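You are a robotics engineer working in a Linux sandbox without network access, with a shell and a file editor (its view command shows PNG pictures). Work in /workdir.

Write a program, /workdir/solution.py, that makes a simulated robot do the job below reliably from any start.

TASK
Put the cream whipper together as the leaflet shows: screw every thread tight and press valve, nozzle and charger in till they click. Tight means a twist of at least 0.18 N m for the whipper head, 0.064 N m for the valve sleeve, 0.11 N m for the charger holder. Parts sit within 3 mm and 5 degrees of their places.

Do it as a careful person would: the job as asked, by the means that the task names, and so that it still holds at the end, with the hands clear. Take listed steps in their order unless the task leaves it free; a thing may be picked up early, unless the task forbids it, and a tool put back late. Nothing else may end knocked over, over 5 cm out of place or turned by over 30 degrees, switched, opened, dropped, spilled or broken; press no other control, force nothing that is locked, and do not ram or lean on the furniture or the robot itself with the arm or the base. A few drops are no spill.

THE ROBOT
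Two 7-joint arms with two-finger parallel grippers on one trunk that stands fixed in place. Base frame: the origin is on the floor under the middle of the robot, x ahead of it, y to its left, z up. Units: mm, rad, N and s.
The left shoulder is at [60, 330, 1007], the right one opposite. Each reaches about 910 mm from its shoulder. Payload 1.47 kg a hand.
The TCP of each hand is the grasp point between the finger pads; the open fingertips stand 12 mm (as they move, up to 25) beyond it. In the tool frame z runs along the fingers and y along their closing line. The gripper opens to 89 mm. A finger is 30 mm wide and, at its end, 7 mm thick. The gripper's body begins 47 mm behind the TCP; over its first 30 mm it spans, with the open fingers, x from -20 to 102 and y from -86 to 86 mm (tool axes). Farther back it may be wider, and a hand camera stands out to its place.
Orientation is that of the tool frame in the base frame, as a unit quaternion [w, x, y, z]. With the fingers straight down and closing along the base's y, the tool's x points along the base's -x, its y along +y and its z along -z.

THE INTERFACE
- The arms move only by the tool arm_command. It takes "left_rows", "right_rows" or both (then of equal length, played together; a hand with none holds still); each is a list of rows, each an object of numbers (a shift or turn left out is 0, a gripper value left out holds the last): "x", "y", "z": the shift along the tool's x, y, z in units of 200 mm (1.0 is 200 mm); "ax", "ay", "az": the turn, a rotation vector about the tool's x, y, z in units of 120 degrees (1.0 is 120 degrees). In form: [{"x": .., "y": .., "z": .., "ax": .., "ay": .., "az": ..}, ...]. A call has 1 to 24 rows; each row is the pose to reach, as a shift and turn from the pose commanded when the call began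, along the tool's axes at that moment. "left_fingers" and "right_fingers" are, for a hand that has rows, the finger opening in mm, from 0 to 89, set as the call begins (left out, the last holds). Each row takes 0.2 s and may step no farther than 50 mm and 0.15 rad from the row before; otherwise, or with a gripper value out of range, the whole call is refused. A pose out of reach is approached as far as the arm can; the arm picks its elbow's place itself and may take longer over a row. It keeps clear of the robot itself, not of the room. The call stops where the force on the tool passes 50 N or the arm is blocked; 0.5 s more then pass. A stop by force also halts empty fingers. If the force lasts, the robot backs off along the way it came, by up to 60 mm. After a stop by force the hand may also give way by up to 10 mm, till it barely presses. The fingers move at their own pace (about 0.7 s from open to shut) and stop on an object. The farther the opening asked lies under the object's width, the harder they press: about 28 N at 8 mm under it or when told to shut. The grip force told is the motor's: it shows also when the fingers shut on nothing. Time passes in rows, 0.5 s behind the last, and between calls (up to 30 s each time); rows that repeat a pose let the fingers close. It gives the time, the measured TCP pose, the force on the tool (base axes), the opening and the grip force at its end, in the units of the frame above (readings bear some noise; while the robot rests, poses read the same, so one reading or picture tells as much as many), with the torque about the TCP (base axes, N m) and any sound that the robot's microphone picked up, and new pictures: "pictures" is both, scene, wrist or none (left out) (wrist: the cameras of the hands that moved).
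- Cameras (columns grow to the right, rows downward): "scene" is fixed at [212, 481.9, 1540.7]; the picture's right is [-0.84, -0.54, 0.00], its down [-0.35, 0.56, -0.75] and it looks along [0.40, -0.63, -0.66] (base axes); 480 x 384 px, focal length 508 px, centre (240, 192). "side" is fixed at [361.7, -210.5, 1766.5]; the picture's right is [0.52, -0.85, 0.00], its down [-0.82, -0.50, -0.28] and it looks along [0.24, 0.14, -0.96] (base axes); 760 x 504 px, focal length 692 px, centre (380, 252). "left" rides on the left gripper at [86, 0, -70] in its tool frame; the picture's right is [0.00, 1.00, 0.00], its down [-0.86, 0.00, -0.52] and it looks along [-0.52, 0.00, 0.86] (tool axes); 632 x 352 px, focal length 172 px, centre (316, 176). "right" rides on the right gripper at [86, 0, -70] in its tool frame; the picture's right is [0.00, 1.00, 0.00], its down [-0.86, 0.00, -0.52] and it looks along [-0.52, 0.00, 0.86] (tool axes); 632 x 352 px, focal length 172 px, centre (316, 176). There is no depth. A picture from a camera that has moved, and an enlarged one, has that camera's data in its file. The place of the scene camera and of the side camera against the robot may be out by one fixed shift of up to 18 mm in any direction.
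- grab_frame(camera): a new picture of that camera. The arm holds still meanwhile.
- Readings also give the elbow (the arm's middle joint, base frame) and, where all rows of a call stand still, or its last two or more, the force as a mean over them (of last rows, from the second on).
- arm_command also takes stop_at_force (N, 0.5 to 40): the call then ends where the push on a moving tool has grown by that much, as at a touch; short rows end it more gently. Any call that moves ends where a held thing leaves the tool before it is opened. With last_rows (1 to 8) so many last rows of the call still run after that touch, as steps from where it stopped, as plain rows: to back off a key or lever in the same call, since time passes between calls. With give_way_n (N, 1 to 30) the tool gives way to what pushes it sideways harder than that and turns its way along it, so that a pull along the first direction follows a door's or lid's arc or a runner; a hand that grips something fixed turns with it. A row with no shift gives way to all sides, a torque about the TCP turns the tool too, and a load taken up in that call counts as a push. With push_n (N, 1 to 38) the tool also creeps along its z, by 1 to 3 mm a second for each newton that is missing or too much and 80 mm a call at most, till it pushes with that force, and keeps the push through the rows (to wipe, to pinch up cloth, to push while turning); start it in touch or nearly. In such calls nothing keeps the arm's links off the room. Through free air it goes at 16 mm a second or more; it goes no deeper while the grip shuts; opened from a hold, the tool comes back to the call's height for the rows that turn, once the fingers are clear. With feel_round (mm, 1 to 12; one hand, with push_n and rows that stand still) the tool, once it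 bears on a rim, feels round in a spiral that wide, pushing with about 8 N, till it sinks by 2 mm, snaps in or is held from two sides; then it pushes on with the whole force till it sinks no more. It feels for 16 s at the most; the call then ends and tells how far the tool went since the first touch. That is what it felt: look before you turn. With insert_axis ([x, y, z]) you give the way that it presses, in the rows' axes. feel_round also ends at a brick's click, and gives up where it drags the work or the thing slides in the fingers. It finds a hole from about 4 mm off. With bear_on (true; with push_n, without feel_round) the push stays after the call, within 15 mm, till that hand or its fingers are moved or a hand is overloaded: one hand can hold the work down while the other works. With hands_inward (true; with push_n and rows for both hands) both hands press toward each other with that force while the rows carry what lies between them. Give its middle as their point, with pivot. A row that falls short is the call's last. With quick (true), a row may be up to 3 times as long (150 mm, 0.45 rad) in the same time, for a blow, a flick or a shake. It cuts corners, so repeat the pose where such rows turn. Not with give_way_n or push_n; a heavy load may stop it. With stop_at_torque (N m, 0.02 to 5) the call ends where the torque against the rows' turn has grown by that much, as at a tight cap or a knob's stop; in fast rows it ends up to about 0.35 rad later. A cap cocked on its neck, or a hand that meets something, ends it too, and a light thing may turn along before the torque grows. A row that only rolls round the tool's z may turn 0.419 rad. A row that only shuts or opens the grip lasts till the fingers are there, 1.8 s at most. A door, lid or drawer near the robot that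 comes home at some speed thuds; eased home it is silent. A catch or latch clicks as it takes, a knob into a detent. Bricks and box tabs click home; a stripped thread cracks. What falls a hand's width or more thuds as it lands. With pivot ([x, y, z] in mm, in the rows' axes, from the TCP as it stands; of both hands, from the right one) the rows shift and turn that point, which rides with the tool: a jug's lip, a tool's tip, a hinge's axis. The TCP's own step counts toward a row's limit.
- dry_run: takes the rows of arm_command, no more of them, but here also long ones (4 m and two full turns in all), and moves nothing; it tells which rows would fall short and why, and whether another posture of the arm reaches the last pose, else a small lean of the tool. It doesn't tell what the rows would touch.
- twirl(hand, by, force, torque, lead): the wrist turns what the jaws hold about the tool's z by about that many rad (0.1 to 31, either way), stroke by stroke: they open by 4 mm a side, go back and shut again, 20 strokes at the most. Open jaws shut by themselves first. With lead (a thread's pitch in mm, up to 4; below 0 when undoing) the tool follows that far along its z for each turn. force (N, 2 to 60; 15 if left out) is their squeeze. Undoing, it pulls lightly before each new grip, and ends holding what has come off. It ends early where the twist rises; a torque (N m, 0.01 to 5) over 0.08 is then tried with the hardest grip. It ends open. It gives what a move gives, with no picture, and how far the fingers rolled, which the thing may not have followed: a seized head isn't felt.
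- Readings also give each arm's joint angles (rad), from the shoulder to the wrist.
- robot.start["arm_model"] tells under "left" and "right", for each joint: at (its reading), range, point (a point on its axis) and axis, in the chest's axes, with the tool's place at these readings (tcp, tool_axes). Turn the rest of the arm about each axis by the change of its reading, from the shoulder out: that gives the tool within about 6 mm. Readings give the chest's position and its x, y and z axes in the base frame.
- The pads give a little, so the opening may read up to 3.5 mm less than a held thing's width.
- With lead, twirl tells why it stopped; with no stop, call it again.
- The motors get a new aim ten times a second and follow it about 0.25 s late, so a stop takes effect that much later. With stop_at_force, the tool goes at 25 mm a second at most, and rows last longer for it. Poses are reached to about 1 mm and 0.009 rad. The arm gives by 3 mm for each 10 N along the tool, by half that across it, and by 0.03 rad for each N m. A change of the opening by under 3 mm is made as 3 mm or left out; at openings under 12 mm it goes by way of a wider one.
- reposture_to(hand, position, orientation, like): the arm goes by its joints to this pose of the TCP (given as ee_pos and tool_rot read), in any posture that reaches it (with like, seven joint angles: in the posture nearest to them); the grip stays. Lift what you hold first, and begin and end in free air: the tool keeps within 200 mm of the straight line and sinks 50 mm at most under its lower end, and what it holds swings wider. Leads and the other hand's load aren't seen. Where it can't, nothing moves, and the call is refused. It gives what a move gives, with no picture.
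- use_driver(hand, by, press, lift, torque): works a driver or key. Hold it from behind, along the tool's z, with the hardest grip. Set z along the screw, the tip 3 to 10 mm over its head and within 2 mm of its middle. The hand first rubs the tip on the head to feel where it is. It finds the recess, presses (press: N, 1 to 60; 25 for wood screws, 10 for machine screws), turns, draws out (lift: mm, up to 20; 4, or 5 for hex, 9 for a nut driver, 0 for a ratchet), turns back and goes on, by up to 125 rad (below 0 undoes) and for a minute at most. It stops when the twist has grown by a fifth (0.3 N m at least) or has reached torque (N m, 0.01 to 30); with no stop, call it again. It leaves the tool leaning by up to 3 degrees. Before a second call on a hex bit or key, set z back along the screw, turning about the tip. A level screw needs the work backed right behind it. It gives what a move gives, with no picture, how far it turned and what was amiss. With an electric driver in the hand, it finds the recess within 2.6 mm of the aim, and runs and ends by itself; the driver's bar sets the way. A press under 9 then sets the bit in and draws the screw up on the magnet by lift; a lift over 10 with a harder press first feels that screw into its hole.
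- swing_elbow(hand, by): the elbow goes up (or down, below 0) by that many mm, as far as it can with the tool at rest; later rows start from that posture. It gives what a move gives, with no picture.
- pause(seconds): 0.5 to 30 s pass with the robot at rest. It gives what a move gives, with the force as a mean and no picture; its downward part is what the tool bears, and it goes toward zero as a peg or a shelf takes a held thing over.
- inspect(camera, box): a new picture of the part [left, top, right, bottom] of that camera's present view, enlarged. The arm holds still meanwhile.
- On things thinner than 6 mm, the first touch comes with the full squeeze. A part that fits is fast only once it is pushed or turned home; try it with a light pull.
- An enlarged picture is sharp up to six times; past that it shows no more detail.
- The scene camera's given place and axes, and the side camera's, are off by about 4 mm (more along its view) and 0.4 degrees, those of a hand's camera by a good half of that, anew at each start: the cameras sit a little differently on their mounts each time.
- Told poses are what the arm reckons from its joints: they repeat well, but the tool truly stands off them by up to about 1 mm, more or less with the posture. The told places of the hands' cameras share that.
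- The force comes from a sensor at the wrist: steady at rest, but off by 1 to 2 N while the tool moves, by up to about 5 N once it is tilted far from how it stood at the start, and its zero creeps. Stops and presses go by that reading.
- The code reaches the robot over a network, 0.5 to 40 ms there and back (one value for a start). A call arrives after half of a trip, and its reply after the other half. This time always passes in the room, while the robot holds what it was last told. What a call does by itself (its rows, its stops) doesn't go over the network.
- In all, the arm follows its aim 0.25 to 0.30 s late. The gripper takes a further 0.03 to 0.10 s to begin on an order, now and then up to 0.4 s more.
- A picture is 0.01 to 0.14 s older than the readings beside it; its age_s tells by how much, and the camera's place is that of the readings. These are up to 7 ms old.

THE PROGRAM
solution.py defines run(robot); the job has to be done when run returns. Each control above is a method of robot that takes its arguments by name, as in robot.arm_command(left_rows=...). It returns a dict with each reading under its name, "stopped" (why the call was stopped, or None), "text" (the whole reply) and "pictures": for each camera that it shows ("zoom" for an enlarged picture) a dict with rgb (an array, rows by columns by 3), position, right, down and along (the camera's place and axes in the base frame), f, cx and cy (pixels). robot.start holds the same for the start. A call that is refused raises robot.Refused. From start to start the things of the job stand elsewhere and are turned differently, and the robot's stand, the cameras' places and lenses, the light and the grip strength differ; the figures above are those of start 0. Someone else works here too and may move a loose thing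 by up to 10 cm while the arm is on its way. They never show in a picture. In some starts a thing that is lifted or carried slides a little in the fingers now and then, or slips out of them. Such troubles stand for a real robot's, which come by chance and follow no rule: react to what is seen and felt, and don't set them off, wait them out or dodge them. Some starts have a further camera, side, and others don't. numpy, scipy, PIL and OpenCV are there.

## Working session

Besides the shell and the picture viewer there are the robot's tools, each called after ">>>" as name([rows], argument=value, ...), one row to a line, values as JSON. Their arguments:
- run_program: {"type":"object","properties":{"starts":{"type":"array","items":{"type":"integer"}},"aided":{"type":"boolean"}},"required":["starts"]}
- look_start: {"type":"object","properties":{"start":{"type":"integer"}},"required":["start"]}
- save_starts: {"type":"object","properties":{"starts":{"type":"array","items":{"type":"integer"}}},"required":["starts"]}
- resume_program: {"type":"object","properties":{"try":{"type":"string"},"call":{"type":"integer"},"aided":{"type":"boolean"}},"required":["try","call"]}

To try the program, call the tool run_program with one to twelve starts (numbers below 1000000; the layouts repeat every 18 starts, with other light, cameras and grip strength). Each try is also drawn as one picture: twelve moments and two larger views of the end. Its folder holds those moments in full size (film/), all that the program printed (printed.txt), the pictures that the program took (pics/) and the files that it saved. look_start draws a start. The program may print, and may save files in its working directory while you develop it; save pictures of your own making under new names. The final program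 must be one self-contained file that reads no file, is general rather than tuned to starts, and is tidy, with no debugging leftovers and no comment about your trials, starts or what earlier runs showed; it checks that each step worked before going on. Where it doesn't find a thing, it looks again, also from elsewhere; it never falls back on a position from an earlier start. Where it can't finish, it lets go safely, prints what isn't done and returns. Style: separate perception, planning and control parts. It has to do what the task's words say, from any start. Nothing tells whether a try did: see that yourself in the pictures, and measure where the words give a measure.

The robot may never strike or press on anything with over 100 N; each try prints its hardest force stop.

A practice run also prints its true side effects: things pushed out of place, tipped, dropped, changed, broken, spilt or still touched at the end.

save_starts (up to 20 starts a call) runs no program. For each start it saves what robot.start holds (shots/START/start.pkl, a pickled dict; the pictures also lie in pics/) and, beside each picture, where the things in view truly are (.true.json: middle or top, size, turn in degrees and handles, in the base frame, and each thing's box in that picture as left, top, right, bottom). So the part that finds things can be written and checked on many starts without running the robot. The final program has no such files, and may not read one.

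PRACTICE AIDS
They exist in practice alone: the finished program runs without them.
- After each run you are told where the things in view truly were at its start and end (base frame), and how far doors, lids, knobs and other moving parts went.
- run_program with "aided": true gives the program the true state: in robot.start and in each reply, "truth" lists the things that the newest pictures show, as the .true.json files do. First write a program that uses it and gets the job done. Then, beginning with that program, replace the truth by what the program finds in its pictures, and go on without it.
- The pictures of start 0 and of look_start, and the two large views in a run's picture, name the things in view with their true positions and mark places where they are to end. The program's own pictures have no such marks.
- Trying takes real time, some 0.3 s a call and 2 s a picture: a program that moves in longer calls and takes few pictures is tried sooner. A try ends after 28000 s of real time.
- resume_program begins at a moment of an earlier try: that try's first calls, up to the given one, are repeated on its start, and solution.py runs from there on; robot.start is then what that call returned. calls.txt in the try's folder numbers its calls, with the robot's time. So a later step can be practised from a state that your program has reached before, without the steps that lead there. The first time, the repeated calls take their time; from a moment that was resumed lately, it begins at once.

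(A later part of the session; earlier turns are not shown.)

```bash
cd /workdir; awk '$1>=366 && $1<=390' runs/032_start3/trace.txt | cut -c1-190; awk '{for(i=1;i<=NF;i++) if($i ~ /^dq/ && substr($i,3)>0.3) print $1,$3,$i}' runs/032_start3/trace.txt | awk 'NR%6==1' | tr '\n' ';'; echo; cat /tmp/dry.txt | sed 's/\[route [0-9] [^]]*\][^]]*\][^]]*\]//g' | cut -c1-420
```

```text
366 541.7 r arm_c go<pick<fit_next p[618.1 -28.2 840.8] b-0 l3 err23.6 dq0.81 F[ 0.5  0.1 -0.5] Tz-0.010 w13.2/26.9   
367 549.5 r arm_c travel<put_on<fit_next p[ 687.5 -346.4  924.8] b53 l43 err336.8 dq1.22 F[ 0.2  0.8 -0.6] Tz0.020 w13.2/27.0   
368 552.5 r arm_c travel<put_on<fit_next p[ 633.  -398.7  984.3] b93 l90 err96.6 dq1.58 F[ 0.4  0.6 -0.7] Tz0.030 w13.2/26.5   
371 554.7 r arm_c go<put_on<fit_next p[ 627.  -307.1  986.9] b93 l84 err91.8 dq1.58 F[ 0.4  0.7 -0.7] Tz0.020 w13.2/27.1   
372 555.5 r arm_c go<go_exactly<put_on p[ 627.  -306.5  978.8] b93 l84 err8.5 dq1.57 F[ 0.7  0.5 -0.6] Tz0.090 w13.2/26.5   
373 556.3 r arm_c go<go_exactly<put_on p[ 626.9 -306.   977.9] b93 l84 err1.0 dq1.57 F[ 0.5  0.6 -0.5] Tz0.060 w13.2/26.0   
374 557.0 r arm_c go<go_exactly<put_on p[ 627.4 -307.   978.4] b93 l84 err1.2 dq1.57 F[ 0.2  0.8 -0.9] Tz0.010 w13.2/26.5   
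375 559.4 r arm_c touch<lower<put_on p[ 627.7 -306.3  967.7] b93 l84 err10.6 dq1.55 F[0.9 1.  0.4] Tz0.040 w13.2/26.3  the force on the tool changed by as much as was asked  
376 562.6 r arm_c push<lower<put_on p[ 627.7 -307.5  959.4] b93 l86 err8.4 dq1.54 F[0.4 0.9 0.3] Tz0.010 w13.2/26.4  it sank and bears again, or is held from two sides snap [[0.0, -1.0, -6.6
377 563.5 r arm_c grip<let_go<put_on p[ 627.7 -307.5  959.4] b93 l86 err0.0 dq1.54 F[ 0.1  0.9 -0.7] Tz-0.010 w25.2/0.2   
378 564.9 r arm_c go<let_go<put_on p[ 629.5 -351.7  962.7] b93 l86 err44.4 dq1.55 F[ 0.5  0.6 -0.6] Tz0.050 w25.2/0.1   
379 569.9 r arm_c travel<examine<fit_next p[ 546.5 -395.1 1019. ] b4 l17 err109.6 dq2.07 F[ 0.2  0.8 -0.3] Tz-0.060 w25.2/0.1   
381 571.5 r arm_c travel<examine<fit_next p[ 531.5 -191.5 1019.1] b4 l17 err205.0 dq2.35 F[0.7 0.8 0. ] Tz-0.030 w25.2/0.1   
383 574.6 r arm_c travel<examine<fit_next p[568.4 -39.6 901. ] b-18 l0 err196.8 dq2.59 F[ 0.4  0.4 -0.4] Tz-0.010 w25.2/0.0   
385 576.6 r arm_c travel<examine<fit_next p[514.5  33.8 886.6] b16 l11 err93.0 dq2.60 F[ 0.4  0.7 -0.1] Tz-0.020 w25.2/0.0   
386 577.4 r arm_c travel<examine<fit_next p[514.6  33.7 886.6] b16 l11 err0.1 dq2.60 F[0.2 0.6 0. ] Tz-0.030 w25.2/0.0   
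387 578.1 r arm_c travel<examine<fit_next p[514.6  33.7 886.5] b16 l11 err0.1 dq2.60 F[ 0.3  0.8 -0.2] Tz-0.030 w25.2/0.1   
388 578.9 r arm_c travel<examine<fit_next p[514.6  33.7 886.5] b16 l11 err0.0 dq2.60 F[0.3 0.8 0. ] Tz-0.030 w25.2/0.0   
389 579.7 r arm_c travel<examine<fit_next p[514.6  33.7 886.5] b16 l11 err0.0 dq2.60 F[ 0.3  0.5 -0.1] Tz-0.020 w25.2/0.0   
390 580.5 r arm_c travel<examine<fit_next p[514.6  33.7 886.5] b16 l11 err0.0 dq2.60 F[0.2 0.4 0.1] Tz-0.010 w25.2/0.2   
42 r dq0.33;87 r dq0.50;122 l dq0.75;129 r dq0.37;151 r dq0.32;171 l dq0.30;204 r dq0.49;217 r dq0.58;224 r dq0.61;232 r dq0.79;242 r dq0.48;249 r dq0.41;257 r dq1.11;264 r dq0.83;271 r dq0.71;277 r dq0.65;283 r dq1.20;289 r dq0.59;295 r dq0.62;301 r dq0.60;307 r dq0.62;313 r dq1.17;319 r dq1.18;325 r dq1.19;334 r dq1.08;344 r dq0.74;350 r dq0.81;358 r dq1.13;365 r dq0.81;373 r dq1.57;379 r dq2.07;388 r dq2.60;394 r dq2.60;400 r dq2.60;410 r dq2.63;
0 bot>0.0 val>L0.3 sle>L1.1 noz>L0.1 hol>L1.1 sea0.0  hea0.3 val0.2 sle0.3  noz0.0  cha0.1  hol0.0 | 42s route 31s sim 398s
1 bot>0.0 sea>0.0 val>0.0 sle>L1.1 cha>L2.0 hol>L0.7 sle>0.6 sea0.0 hea0.1 val0.1 sle0.1 noz0.0  cha0.1  hol0.2 | 48s route 33s sim 426s
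2 bot>0.0 noz>4.7 hol>L4.5 sea0.0  hea0.1 val0.1 sle0.4  noz1.1  cha0.3 hol0.1 | 42s route 29s sim 344s
3 bot>0.0 val>0.0 cha>L0.0 sea0.0 hea0.0 val1.1 sle1.3  noz0.4  cha0.1 hol1.2  | 28s route 22s sim 328s
4 bot>0.0 noz>0.3 hol>0.1 sea0.0 hea0.7  val0.3 sle0.1 noz0.1 cha0.2 hol0.0 | 22s route 14s sim 324s
5 TIMEOUT bot>0.0 val>L0.0 hol>L0.0 val>L1.2 hol>0.1 hol>0.1 hol>0.1 hol>0.1 hol>0.1 hol>0.1 hol>0.1 hol>0.1 hol>0.1 hol>0.1 hol>0.1 hol>0.1 hol>0.1 hol>0.1 hol>0.1 hol>0.1 hol>0.1 hol>0.1 hol>0.1 hol>0.1 hol>0.1 hol>0.1 hol>0.1 hol>0.1 hol>0.1 hol>0.1 hol>0.1 hol>0.1 hol>0.1 hol>0.1 hol>0.1 hol>0.1 hol>0.1 hol>0.1 hol>0.1 hol>0.1 hol>0.1
6 bot>0.0 val>L4.7 noz>L0.0 cha>L0.1 hol>L0.1 sea0.0 hea0.4 val0.0 sle0.1  noz0.1 cha0.5 hol0.1  | 34s route 23s sim 413s
7 TIMEOUT bot>0.0 sle>0.1 cha>L3.1 hol>L3.1 sle>0.1 sle>0.1 sle>0.1 sle>0.1 sle>0.1 sle>0.1 sle>0.1 sle>0.1 sle>0.1 sle>0.1 sle>0.1 sle>0.1 sle>0.1 sle>0.1 sle>0.1 sle>0.1 sle>0.1 sle>0.1 sle>0.1 sle>0.1 sle>0.1 sle>0.1 sle>0.1 sle>0.1 sle>0.1 sle>0.1 sle>0.1 sle>0.1 sle>0.1 sle>0.1 sle>0.1 sle>0.1 sle>0.1 sle>0.1 sle>0.1 sle>0.1 sle>0.1 sle>0.1 sle>0.1
8 bot>0.0 val>L0.4 hol>L0.1 val>0.1 sea1.3 <Setback: the seal cannot be fitted as it is held.> sea0.0 hea2.6 val0.1  sle0.2 noz1.7  cha0.6 hol0.1 | 37s route 25s sim 381s
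9 bot>0.0 hea>0.0 val>L0.1 noz>0.7 sea0.0 hea0.0 val0.1 sle0.2 noz0.0 cha0.2 hol0.2 | 20s route 10s sim 364s
10 TIMEOUT bot>0.0 sle>0.9 cha>L0.4 cha>0.1 cha>0.1 cha>0.1 cha>0.1 cha>0.1 cha>0.1 cha>0.1 cha>0.1 cha>0.1 cha>0.1 cha>0.1 cha>0.1 cha>0.1 cha>0.1 cha>0.1 cha>0.1 cha>0.1 cha>0.1 cha>0.1 cha>0.1 cha>0.1 cha>0.1 cha>0.1 cha>0.1 cha>0.1 cha>0.1 cha>0.1 cha>0.1 cha>0.1 cha>0.1 cha>0.1 cha>0.1 cha>0.1 cha>0.1 cha>0.1 cha>0.1 cha>0.1 cha>0.1 cha>0.1
11 bot>0.0 val>0.5 sle>L0.1 noz>L0.1 sea0.0  hea0.0 val1.1  sle0.0  noz0.0  cha1.6  hol0.5 | 39s route 31s sim 374s
12 bot>0.5 sea>L0.0 cha>L1.1 hol>1.4 noz>L0.1 sea0.1 hea0.0 val0.3  sle0.1 noz0.1  cha0.0 hol0.0 | 36s route 21s sim 397s
```

```bash
cd /workdir; ls -la . src; wc -l src/*.py; cat /tmp/dry.txt | tail -60; ps aux | grep -E "python" | head
```

```text
.:
total 164
drwxr-xr-x  9 agent agent 4096 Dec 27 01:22 .
drwxr-xr-x 22 root  root  4096 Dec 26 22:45 ..
drwxr-xr-x  2 agent agent 4096 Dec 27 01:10 __pycache__
-rw-r--r--  1 agent agent 2762 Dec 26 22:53 base0.py
-rw-r--r--  1 agent agent 1225 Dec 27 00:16 c0.py
-rw-r--r--  1 agent agent  899 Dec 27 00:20 c1.py
-rw-r--r--  1 agent agent 1637 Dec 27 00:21 c2.py
-rw-r--r--  1 agent agent 1655 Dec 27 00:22 c3.py
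-rw-r--r--  1 agent agent  867 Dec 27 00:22 c4.py
-rw-r--r--  1 agent agent  241 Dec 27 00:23 c5.py
-rw-r--r--  1 agent agent  675 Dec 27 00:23 c6.py
-rw-r--r--  1 agent agent 2006 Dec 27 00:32 c7.py
-rw-r--r--  1 agent agent 1477 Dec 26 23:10 cal.pkl
-rw-r--r--  1 agent agent 2379 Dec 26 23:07 collect1.py
-rw-r--r--  1 agent agent 4470 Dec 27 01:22 dev.py
-rw-r--r--  1 agent agent 3687 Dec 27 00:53 dry.py
-rw-r--r--  1 agent agent  216 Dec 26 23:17 g.py
-rw-r--r--  1 agent agent  805 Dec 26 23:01 k0.py
-rw-r--r--  1 agent agent 1094 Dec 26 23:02 k1.py
-rw-r--r--  1 agent agent 2859 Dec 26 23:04 k2.py
-rw-r--r--  1 agent agent 2205 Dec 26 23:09 k3.py
-rw-r--r--  1 agent agent 6109 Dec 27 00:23 mounts.pkl
-rw-r--r--  1 agent agent 2069 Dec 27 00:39 p0.py
-rw-r--r--  1 agent agent  527 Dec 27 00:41 p1.py
drwxr-xr-x  2 agent agent 4096 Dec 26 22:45 pics
-rw-r--r--  1 agent agent 3157 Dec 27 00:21 ref.pkl
drwxr-xr-x 49 agent agent 4096 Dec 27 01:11 runs
-rw-r--r--  1 agent agent 7711 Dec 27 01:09 shim.py
drwxr-xr-x 20 agent agent 4096 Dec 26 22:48 shots
-rw-r--r--  1 agent agent   82 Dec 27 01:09 solution.py
drwxr-xr-x  3 agent agent 4096 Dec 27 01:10 src
drwxr-xr-x  3 agent agent 4096 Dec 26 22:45 start0
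-rw-r--r--  1 agent agent  215 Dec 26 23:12 t0.py
-rw-r--r--  1 agent agent  789 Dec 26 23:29 t1.py
drwxr-xr-x  2 agent agent 4096 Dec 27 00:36 view
-rw-r--r--  1 agent agent 3787 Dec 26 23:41 xp.py

src:
total 124
drwxr-xr-x 3 agent agent  4096 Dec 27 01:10 .
drwxr-xr-x 9 agent agent  4096 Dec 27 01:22 ..
drwxr-xr-x 2 agent agent  4096 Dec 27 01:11 __pycache__
-rw-r--r-- 1 agent agent  2243 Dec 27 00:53 a_geometry.py
-rw-r--r-- 1 agent agent 10036 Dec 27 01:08 b_shapes.py
-rw-r--r-- 1 agent agent 10257 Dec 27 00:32 c_fit.py
-rw-r--r-- 1 agent agent 10175 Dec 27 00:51 d_find.py
-rw-r--r-- 1 agent agent  7601 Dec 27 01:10 e_kinematics.py
-rw-r--r-- 1 agent agent 18232 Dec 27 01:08 f_plan.py
-rw-r--r-- 1 agent agent  7385 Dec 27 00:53 g_arm.py
-rw-r--r-- 1 agent agent 11308 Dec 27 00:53 h_cell.py
-rw-r--r-- 1 agent agent  9198 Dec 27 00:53 i_handle.py
-rw-r--r-- 1 agent agent 10239 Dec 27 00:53 j_job.py
   93 src/a_geometry.py
  193 src/b_shapes.py
  193 src/c_fit.py
  183 src/d_find.py
  142 src/e_kinematics.py
  322 src/f_plan.py
  160 src/g_arm.py
  252 src/h_cell.py
  209 src/i_handle.py
  236 src/j_job.py
 1983 total
0 bot>0.0 val>L0.3 sle>L1.1 noz>L0.1 hol>L1.1 sea0.0 [route 5 5s [489. -59. 831.]->[ 518. -335.  958.] seal] hea0.3 val0.2 sle0.3 [route 5 3s [556. -82. 831.]->[ 570. -425.  994.] sleeve] noz0.0 [route 3 3s [608.  18. 841.]->[ 570. -426.  998.] nozzle] cha0.1 [route 3 8s [561.  50. 841.]->[ 567. -457.  992.] charger] hol0.0 | 42s route 31s sim 398s
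1 bot>0.0 sea>0.0 val>0.0 sle>L1.1 cha>L2.0 hol>L0.7 sle>0.6 sea0.0 hea0.1 val0.1 sle0.1 noz0.0 [route 3 6s [609. 109. 831.]->[ 621. -396.  998.] nozzle] cha0.1 [route 2 11s [599. -16. 841.]->[ 618. -427.  992.] charger] hol0.2 | 48s route 33s sim 426s
2 bot>0.0 noz>4.7 hol>L4.5 sea0.0 [route 4 5s [ 491. -156.  831.]->[ 469. -380.  958.] seal] hea0.1 val0.1 sle0.4 [route 2 4s [674. -77. 831.]->[ 521. -470.  994.] sleeve] noz1.1 [route 5 10s [498.  50. 841.]->[ 521. -471.  998.] nozzle] cha0.3 hol0.1 | 42s route 29s sim 344s
3 bot>0.0 val>0.0 cha>L0.0 sea0.0 hea0.0 val1.1 sle1.3 [route 3 5s [620. 166. 834.]->[ 640. -395.  992.] sleeve] noz0.4 [route 3 3s [531.  66. 831.]->[ 640. -396.  998.] nozzle] cha0.1 hol1.2 [route 4 3s [ 563. -116.  834.]->[ 622. -426. 1058.] holder] | 28s route 22s sim 328s
4 bot>0.0 noz>0.3 hol>0.1 sea0.0 hea0.7 [route 4 4s [ 477. -133.  839.]->[ 500. -329.  964.] head] val0.3 sle0.1 noz0.1 cha0.2 hol0.0 | 22s route 14s sim 324s
5 TIMEOUT bot>0.0 val>L0.0 hol>L0.0 val>L1.2 hol>0.1 hol>0.1 hol>0.1 hol>0.1 hol>0.1 hol>0.1 hol>0.1 hol>0.1 hol>0.1 hol>0.1 hol>0.1 hol>0.1 hol>0.1 hol>0.1 hol>0.1 hol>0.1 hol>0.1 hol>0.1 hol>0.1 hol>0.1 hol>0.1 hol>0.1 hol>0.1 hol>0.1 hol>0.1 hol>0.1 hol>0.1 hol>0.1 hol>0.1 hol>0.1 hol>0.1 hol>0.1 hol>0.1 hol>0.1 hol>0.1 hol>0.1 hol>0.1
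6 bot>0.0 val>L4.7 noz>L0.0 cha>L0.1 hol>L0.1 sea0.0 hea0.4 val0.0 sle0.1 [route 4 3s [691. -16. 831.]->[ 620. -395.  994.] sleeve] noz0.1 cha0.5 hol0.1 [route 3 5s [ 598. -125.  831.]->[ 617. -423. 1058.] holder] | 34s route 23s sim 413s
7 TIMEOUT bot>0.0 sle>0.1 cha>L3.1 hol>L3.1 sle>0.1 sle>0.1 sle>0.1 sle>0.1 sle>0.1 sle>0.1 sle>0.1 sle>0.1 sle>0.1 sle>0.1 sle>0.1 sle>0.1 sle>0.1 sle>0.1 sle>0.1 sle>0.1 sle>0.1 sle>0.1 sle>0.1 sle>0.1 sle>0.1 sle>0.1 sle>0.1 sle>0.1 sle>0.1 sle>0.1 sle>0.1 sle>0.1 sle>0.1 sle>0.1 sle>0.1 sle>0.1 sle>0.1 sle>0.1 sle>0.1 sle>0.1 sle>0.1 sle>0.1 sle>0.1
8 bot>0.0 val>L0.4 hol>L0.1 val>0.1 sea1.3 <Setback: the seal cannot be fitted as it is held.> sea0.0 hea2.6 val0.1 [route 4 6s [619.  66. 840.]->[ 621. -398.  984.] valve] sle0.2 noz1.7 [route 4 6s [552. 178. 834.]->[ 621. -400.  998.] nozzle] cha0.6 hol0.1 | 37s route 25s sim 381s
9 bot>0.0 hea>0.0 val>L0.1 noz>0.7 sea0.0 hea0.0 val0.1 sle0.2 noz0.0 cha0.2 hol0.2 | 20s route 10s sim 364s
10 TIMEOUT bot>0.0 sle>0.9 cha>L0.4 cha>0.1 cha>0.1 cha>0.1 cha>0.1 cha>0.1 cha>0.1 cha>0.1 cha>0.1 cha>0.1 cha>0.1 cha>0.1 cha>0.1 cha>0.1 cha>0.1 cha>0.1 cha>0.1 cha>0.1 cha>0.1 cha>0.1 cha>0.1 cha>0.1 cha>0.1 cha>0.1 cha>0.1 cha>0.1 cha>0.1 cha>0.1 cha>0.1 cha>0.1 cha>0.1 cha>0.1 cha>0.1 cha>0.1 cha>0.1 cha>0.1 cha>0.1 cha>0.1 cha>0.1 cha>0.1
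11 bot>0.0 val>0.5 sle>L0.1 noz>L0.1 sea0.0 [route 5 4s [484.   4. 831.]->[ 519. -335.  958.] seal] hea0.0 val1.1 [route 5 5s [581.  27. 830.]->[ 571. -428.  984.] valve] sle0.0 [route 3 4s [615.   4. 831.]->[ 572. -425.  994.] sleeve] noz0.0 [route 3 4s [550.  -2. 831.]->[ 572. -426.  998.] nozzle] cha1.6 [route 4 8s [544. 201. 843.]->[ 569. -458.  989.] charger] hol0.5 | 39s route 31s sim 374s
12 bot>0.5 sea>L0.0 cha>L1.1 hol>1.4 noz>L0.1 sea0.1 hea0.0 val0.3 [route 4 4s [634.  47. 830.]->[ 621. -398.  984.] valve] sle0.1 noz0.1 [route 4 5s [539. -62. 831.]->[ 621. -396.  998.] nozzle] cha0.0 hol0.0 | 36s route 21s sim 397s
13 hol>0.1 bot>0.0 hea>L0.0 sle>0.1 noz>L0.1 sea0.0 hea0.0 [route 5 5s [618.  52. 844.]->[ 578. -338.  964.] head] val0.3 [route 5 6s [513. 109. 830.]->[ 619. -398.  984.] valve] sle0.0 noz0.0 cha2.9 [route 3 7s [757. -42. 836.]->[ 616. -431. 1002.] charger] hol0.1 | 34s route 25s sim 392s
agent     4302  0.0  0.0   7696  3276 ?        S    01:09   0:00 timeout 3000 python -
agent     4556  0.0  0.0   4320  2644 ?        S    01:23   0:00 grep -E python
```

```bash
cd /workdir; cat src/a_geometry.py src/b_shapes.py
```

```text
import functools
import heapq
import itertools
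import re
from collections import namedtuple

import numpy as np
import cv2
from scipy import ndimage
from scipy.spatial.transform import Rotation

UP = np.array([0.0, 0.0, 1.0])


def unit(v):
    v = np.asarray(v, float)
    return v / np.maximum(np.linalg.norm(v, axis=-1, keepdims=True), 1e-12)


def turn(vector):
    """Rotation matrix of a rotation vector."""
    return cv2.Rodrigues(np.asarray(vector, float))[0]


def turn_vector(matrix):
    return Rotation.from_matrix(matrix).as_rotvec()


def rot_y(angle):
    return turn([0.0, angle, 0.0])


def rot_z(angle):
    return turn([0.0, 0.0, angle])


def heading(angle):
    return np.array([np.cos(angle), np.sin(angle), 0.0])


def azimuth(v):
    return float(np.arctan2(v[1], v[0]))


def wrap(angle):
    return (angle + np.pi) % (2 * np.pi) - np.pi


def angle_between(a, b):
    return float(np.arccos(np.clip(unit(a) @ unit(b), -1.0, 1.0)))


def align(a, b):
    """The smallest rotation that takes direction a to direction b."""
    axis = np.cross(unit(a), unit(b))
    if np.linalg.norm(axis) < 1e-9:
        axis = np.cross(a, np.eye(3)[np.argmin(np.abs(a))])
    return turn(unit(axis) * angle_between(a, b))


class Pose:
    """A rigid frame: origin p and axes R (columns)."""

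    def __init__(self, p, R=None):
        self.p = np.array(p, float)
        self.R = np.eye(3) if R is None else np.array(R, float)

    def __mul__(self, other):
        return Pose(self.p + self.R @ other.p, self.R @ other.R)

    def __call__(self, points):
        return np.asarray(points, float) @ self.R.T + self.p

    def local(self, points):
        return (np.asarray(points, float) - self.p) @ self.R

    def inverse(self):
        return Pose(-self.R.T @ self.p, self.R.T)

    def shifted(self, shift):
        return Pose(self.p + shift, self.R)

    def turned(self, R, about):
        return Pose(about + R @ (self.p - about), R @ self.R)

    @property
    def z(self):
        return self.R[:, 2]


def tool_axes(bearing, lean=0.0, roll=0.0):
    """Fingers down with the camera toward the bearing, then raised toward it by lean."""
    return rot_z(bearing) @ rot_y(-lean) @ np.diag([1.0, -1.0, -1.0]) @ rot_z(roll)
from a_geometry import *
# ---8<---
# ============================================================================ shapes

Outline = namedtuple('Outline', 'points tangents outward crease colour')


class Lathe:
    """A body of revolution given by (height, radius) rings; creases are further rings that show."""

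    def __init__(self, colour, rings, origin=(0, 0, 0), axis=UP, creases=()):
        self.colour, self.creases = colour, creases
        self.heights, self.radii = np.array(rings, float).T
        self.frame = Pose(origin, align(UP, np.asarray(axis, float)))

    def distance(self, points):
        q = self.frame.local(points)
        radial = np.sqrt(q[..., 0] ** 2 + q[..., 1] ** 2) - np.interp(q[..., 2], self.heights, self.radii)
        axial = np.maximum(self.heights[0] - q[..., 2], q[..., 2] - self.heights[-1])
        outside = np.sqrt(np.maximum(radial, 0) ** 2 + np.maximum(axial, 0) ** 2)
        return outside + np.minimum(np.maximum(radial, axial), 0)

    def surface(self, spacing):
        heights = np.union1d(self.heights, np.arange(self.heights[0], self.heights[-1], spacing))
        rings = list(zip(heights, np.interp(heights, self.heights, self.radii)))
        rings += [(self.heights[end], radius) for end in (0, -1) for radius in np.arange(0, self.radii[end], spacing)]
        return self.frame(np.vstack([radius * circle(radius, spacing) + height * UP for height, radius in rings]))

    def curves(self, eye, spacing):
        """Rows of point, tangent, outward direction and crease flag for all that may show as an edge."""
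        eye, rows = self.frame.local(eye), []
        rings = [(h, r, 0) for h, r in zip(self.heights, self.radii)] + [(h, r, 1) for h, r in self.creases]
        for height, radius, is_crease in rings:
            out = circle(radius, spacing)
            rows.append(np.c_[radius * out + height * UP, np.cross(UP, out), out, np.full(len(out), is_crease)])
        for h0, h1, r0, r1 in zip(self.heights, self.heights[1:], self.radii, self.radii[1:]):
            cosine = (r0 + (r1 - r0) / (h1 - h0) * (eye[2] - h0)) / max(np.hypot(eye[0], eye[1]), 1e-6)
            if h1 - h0 >= 0.9 * spacing and abs(cosine) < 1:
                for sign in (1, -1):
                    out = heading(azimuth(eye) + sign * np.arccos(cosine))
                    rows.append(segment(r0 * out + h0 * UP, r1 * out + h1 * UP, out, spacing, False))
        rows, R = np.vstack(rows), self.frame.R
        return np.c_[self.frame(rows[:, :3]), rows[:, 3:6] @ R.T, rows[:, 6:9] @ R.T, rows[:, 9]]


class Block:
    """A box along its frame's axes."""

    def __init__(self, colour, corner, opposite):
        self.colour = colour
        self.centre, self.half = np.add(corner, opposite) / 2, np.abs(np.subtract(corner, opposite)) / 2

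    def distance(self, points):
        x, y, z = (np.abs(points[..., k] - self.centre[k]) - self.half[k] for k in range(3))
        outside = np.sqrt(np.maximum(x, 0) ** 2 + np.maximum(y, 0) ** 2 + np.maximum(z, 0) ** 2)
        return outside + np.minimum(np.maximum(np.maximum(x, y), z), 0)

    def surface(self, spacing):
        steps = [np.linspace(-1, 1, int(2 * half / spacing) + 2) for half in self.half]
        grid = np.stack(np.meshgrid(*steps), -1).reshape(-1, 3)
        return self.centre + self.half * grid[np.abs(grid).max(axis=1) == 1]

    def curves(self, eye, spacing):
        rows = []
        for axis in range(3):
            for signs in ((1, 1), (1, -1), (-1, 1), (-1, -1)):
                out, along = np.insert(signs, axis, 0), self.half * np.eye(3)[axis]
                middle = self.centre + self.half * out
                rows.append(segment(middle - along, middle + along, unit(out), spacing, False))
        return np.vstack(rows)


def circle(radius, spacing):
    angle = np.linspace(0, 2 * np.pi, max(8, int(2 * np.pi * radius / spacing)), endpoint=False)
    return np.c_[np.cos(angle), np.sin(angle), 0 * angle]


def segment(start, end, outward, spacing, is_crease):
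    count = max(1, int(np.linalg.norm(end - start) / spacing))
    points = start + (np.arange(count)[:, None] + 0.5) / count * (end - start)
    return np.c_[points, np.tile(np.r_[unit(end - start), outward, is_crease], (count, 1))]


def rod(colour, start, end, radius):
    span = np.subtract(end, start)
    return Lathe(colour, [(0, radius), (np.linalg.norm(span), radius)], start, unit(span))


class Shape:
    """A rigid thing made of solids. Distances are negative inside."""

    RAY = np.geomspace(0.4, 120.0, 26)[:, None]

    def __init__(self, name, *solids):
        self.name, self.solids = name, solids
        corners = self.surface(40.0)
        self.hub = (corners.min(axis=0) + corners.max(axis=0)) / 2
        self.span = np.linalg.norm(corners - self.hub, axis=1).max() + 5.0

    def distance(self, points):
        return functools.reduce(np.minimum, (solid.distance(points) for solid in self.solids))

    def surface(self, spacing):
        return np.vstack([solid.surface(spacing) for solid in self.solids])

    def hides(self, points, eye):
        """Which points have the thing between them and the eye, all in the thing's frame."""
        return self.distance(points[:, None] + self.RAY * unit(eye - points)[:, None]).min(axis=1) < -0.06

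    def outline(self, pose, eye, spacing):
        """The edges seen from an eye; their outward directions are square to the line of sight."""
        eye, found = pose.local(eye), []
        for solid in self.solids:
            rows = solid.curves(eye, spacing)
            points, crease, sight = rows[:, :3], rows[:, 9] > 0, unit(eye - rows[:, :3])
            grazing = solid.distance(points[:, None] - self.RAY * sight[:, None]).min(axis=1) > -0.06
            normal = unit(np.cross(rows[:, 3:6], sight))
            probe = solid.distance(points + 0.3 * normal) - solid.distance(points - 0.3 * normal)
            side = np.where(crease | (np.abs(probe) < 0.02), np.sum(normal * rows[:, 6:9], axis=1), probe)
            rows[:, 6:9] = normal * np.where(side < 0, -1.0, 1.0)[:, None]
            rows = rows[crease | grazing]
            rows = rows[~self.hides(rows[:, :3], eye)]
            found.append(np.c_[rows, np.full(len(rows), COLOURS.index(solid.colour))])
        rows = np.vstack(found)
        return Outline(pose(rows[:, :3]), rows[:, 3:6] @ pose.R.T, rows[:, 6:9] @ pose.R.T,
                       rows[:, 9] > 0, rows[:, 10].astype(int))


class Part(Shape):
    """A part of the whipper: on the whipper its z axis points up, and its origin is at its lower end."""

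    def __init__(self, name, *solids):
        super().__init__(name, *solids)
        self.colour = solids[0].colour
        self.length, self.radius = float(solids[0].heights[-1]), float(solids[0].radii.max())
        self.middle = 0.5 * self.length * UP
        self.skin = self.surface(3.0)


class Assembly:
    """Parts joined into one body; members are (part, pose in the body's frame) pairs."""

    def __init__(self, members):
        self.members, self.middle = members, members[-1][1].p * UP

    def outline(self, pose, eye, spacing):
        pieces = []
        for part, place in self.members:
            outline = part.outline(pose * place, eye, spacing)
            for other, other_place in self.members:
                if other is not part and len(outline.points):
                    frame = pose * other_place
                    shown = ~other.hides(frame.local(outline.points), frame.local(eye))
                    outline = Outline(*(column[shown] for column in outline))
            pieces.append(outline)
        return Outline(*map(np.concatenate, zip(*pieces)))


COLOURS = ('red', 'blue', 'gold', 'black', 'white', 'steel', 'wood')
VALVE_BOSS = np.array([-16.0, 0.0, 40.0])
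CHARGER_BOSS = np.array([15.0, 0.0, 40.0])

BOTTLE = Part('bottle', Lathe('steel', [(0, 31), (100, 30.7), (118, 21), (135, 21)],
                              creases=[(10, 31), (100, 30.7), (135, 21)]),
              Lathe('black', [(135, 17), (135.1, 17)]))
SEAL = Part('seal', Lathe('red', [(0, 16.3), (7, 16.5), (7.01, 21), (10, 21)], creases=[(10, 12.5)]))
HEAD = Part('head', Lathe('steel', [(0, 28), (28, 27.7)], creases=[(28, 27.7)]),
            Lathe('gold', [(-12, 7), (-0.8, 7), (0, 6.3)], VALVE_BOSS),
            Lathe('gold', [(-12, 9), (-0.8, 9), (0, 8.3)], CHARGER_BOSS),
            rod('black', (0, 12, 31), (0, 33, 33), 3.2), rod('black', (0, 35, 30), (0, 45, 10), 3.2))
VALVE = Part('valve', Lathe('blue', [(0, 3), (1.3, 4), (10, 4), (10.01, 6.8), (21, 6.8), (22, 6)]))
SLEEVE = Part('sleeve', Lathe('black', [(0, 11), (25, 11), (28, 10.3), (28.01, 5), (35, 5), (36, 4.2)]))
NOZZLE = Part('nozzle', Lathe('white', [(0, 9), (16, 9), (36, 5.8)]))
CHARGER = Part('charger', Lathe('gold', [(0, 3.6), (0.7, 4.25), (8, 4.25), (8.01, 6), (16, 9), (56, 9),
                                         (62, 7), (65, 2.5)]))
HOLDER = Part('holder', Lathe('black', [(0, 13.3), (70, 13.3), (75, 11)]))
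SLENDER = (VALVE, SLEEVE, NOZZLE, CHARGER, HOLDER)
PARTS = (BOTTLE, SEAL, HEAD) + SLENDER

# Where each part ends in the whipper's frame, and how far above that it first meets its mate.
Seat = namedtuple('Seat', 'place entry')
SEATS = {BOTTLE: Seat(Pose([0, 0, 0]), 0.0), SEAL: Seat(Pose([0, 0, 128]), 7.0), HEAD: Seat(Pose([0, 0, 120]), 18.0),
         VALVE: Seat(Pose([-16, 0, 150]), 10.0), SLEEVE: Seat(Pose([-16, 0, 148]), 24.0),
         NOZZLE: Seat(Pose([-16, 0, 176]), 8.0), CHARGER: Seat(Pose([15, 0, 152]), 8.0),
         HOLDER: Seat(Pose([15, 0, 148]), 69.0)}

BOARD = Shape('board', Block('wood', (-85, -105, 0), (85, 105, 10)),
              Lathe('wood', [(10, 10), (19.5, 10)], (55, 75, 0), creases=[(19.5, 4.6)]),
              Lathe('wood', [(10, 10), (19.5, 10)], (-55, 75, 0), creases=[(19.5, 4.6)]),
              Lathe('wood', [(10, 4.5), (16, 4.5)], (0, 75, 0)),
              Lathe('wood', [(10, 9.5), (28, 9.5)], (55, 15, 0), creases=[(28, 9.5)]))
SCALE = Block('white', (-3, -92, 0), (225, 92, 21))
LEAFLET_HALF_WIDTH = 210.0
```

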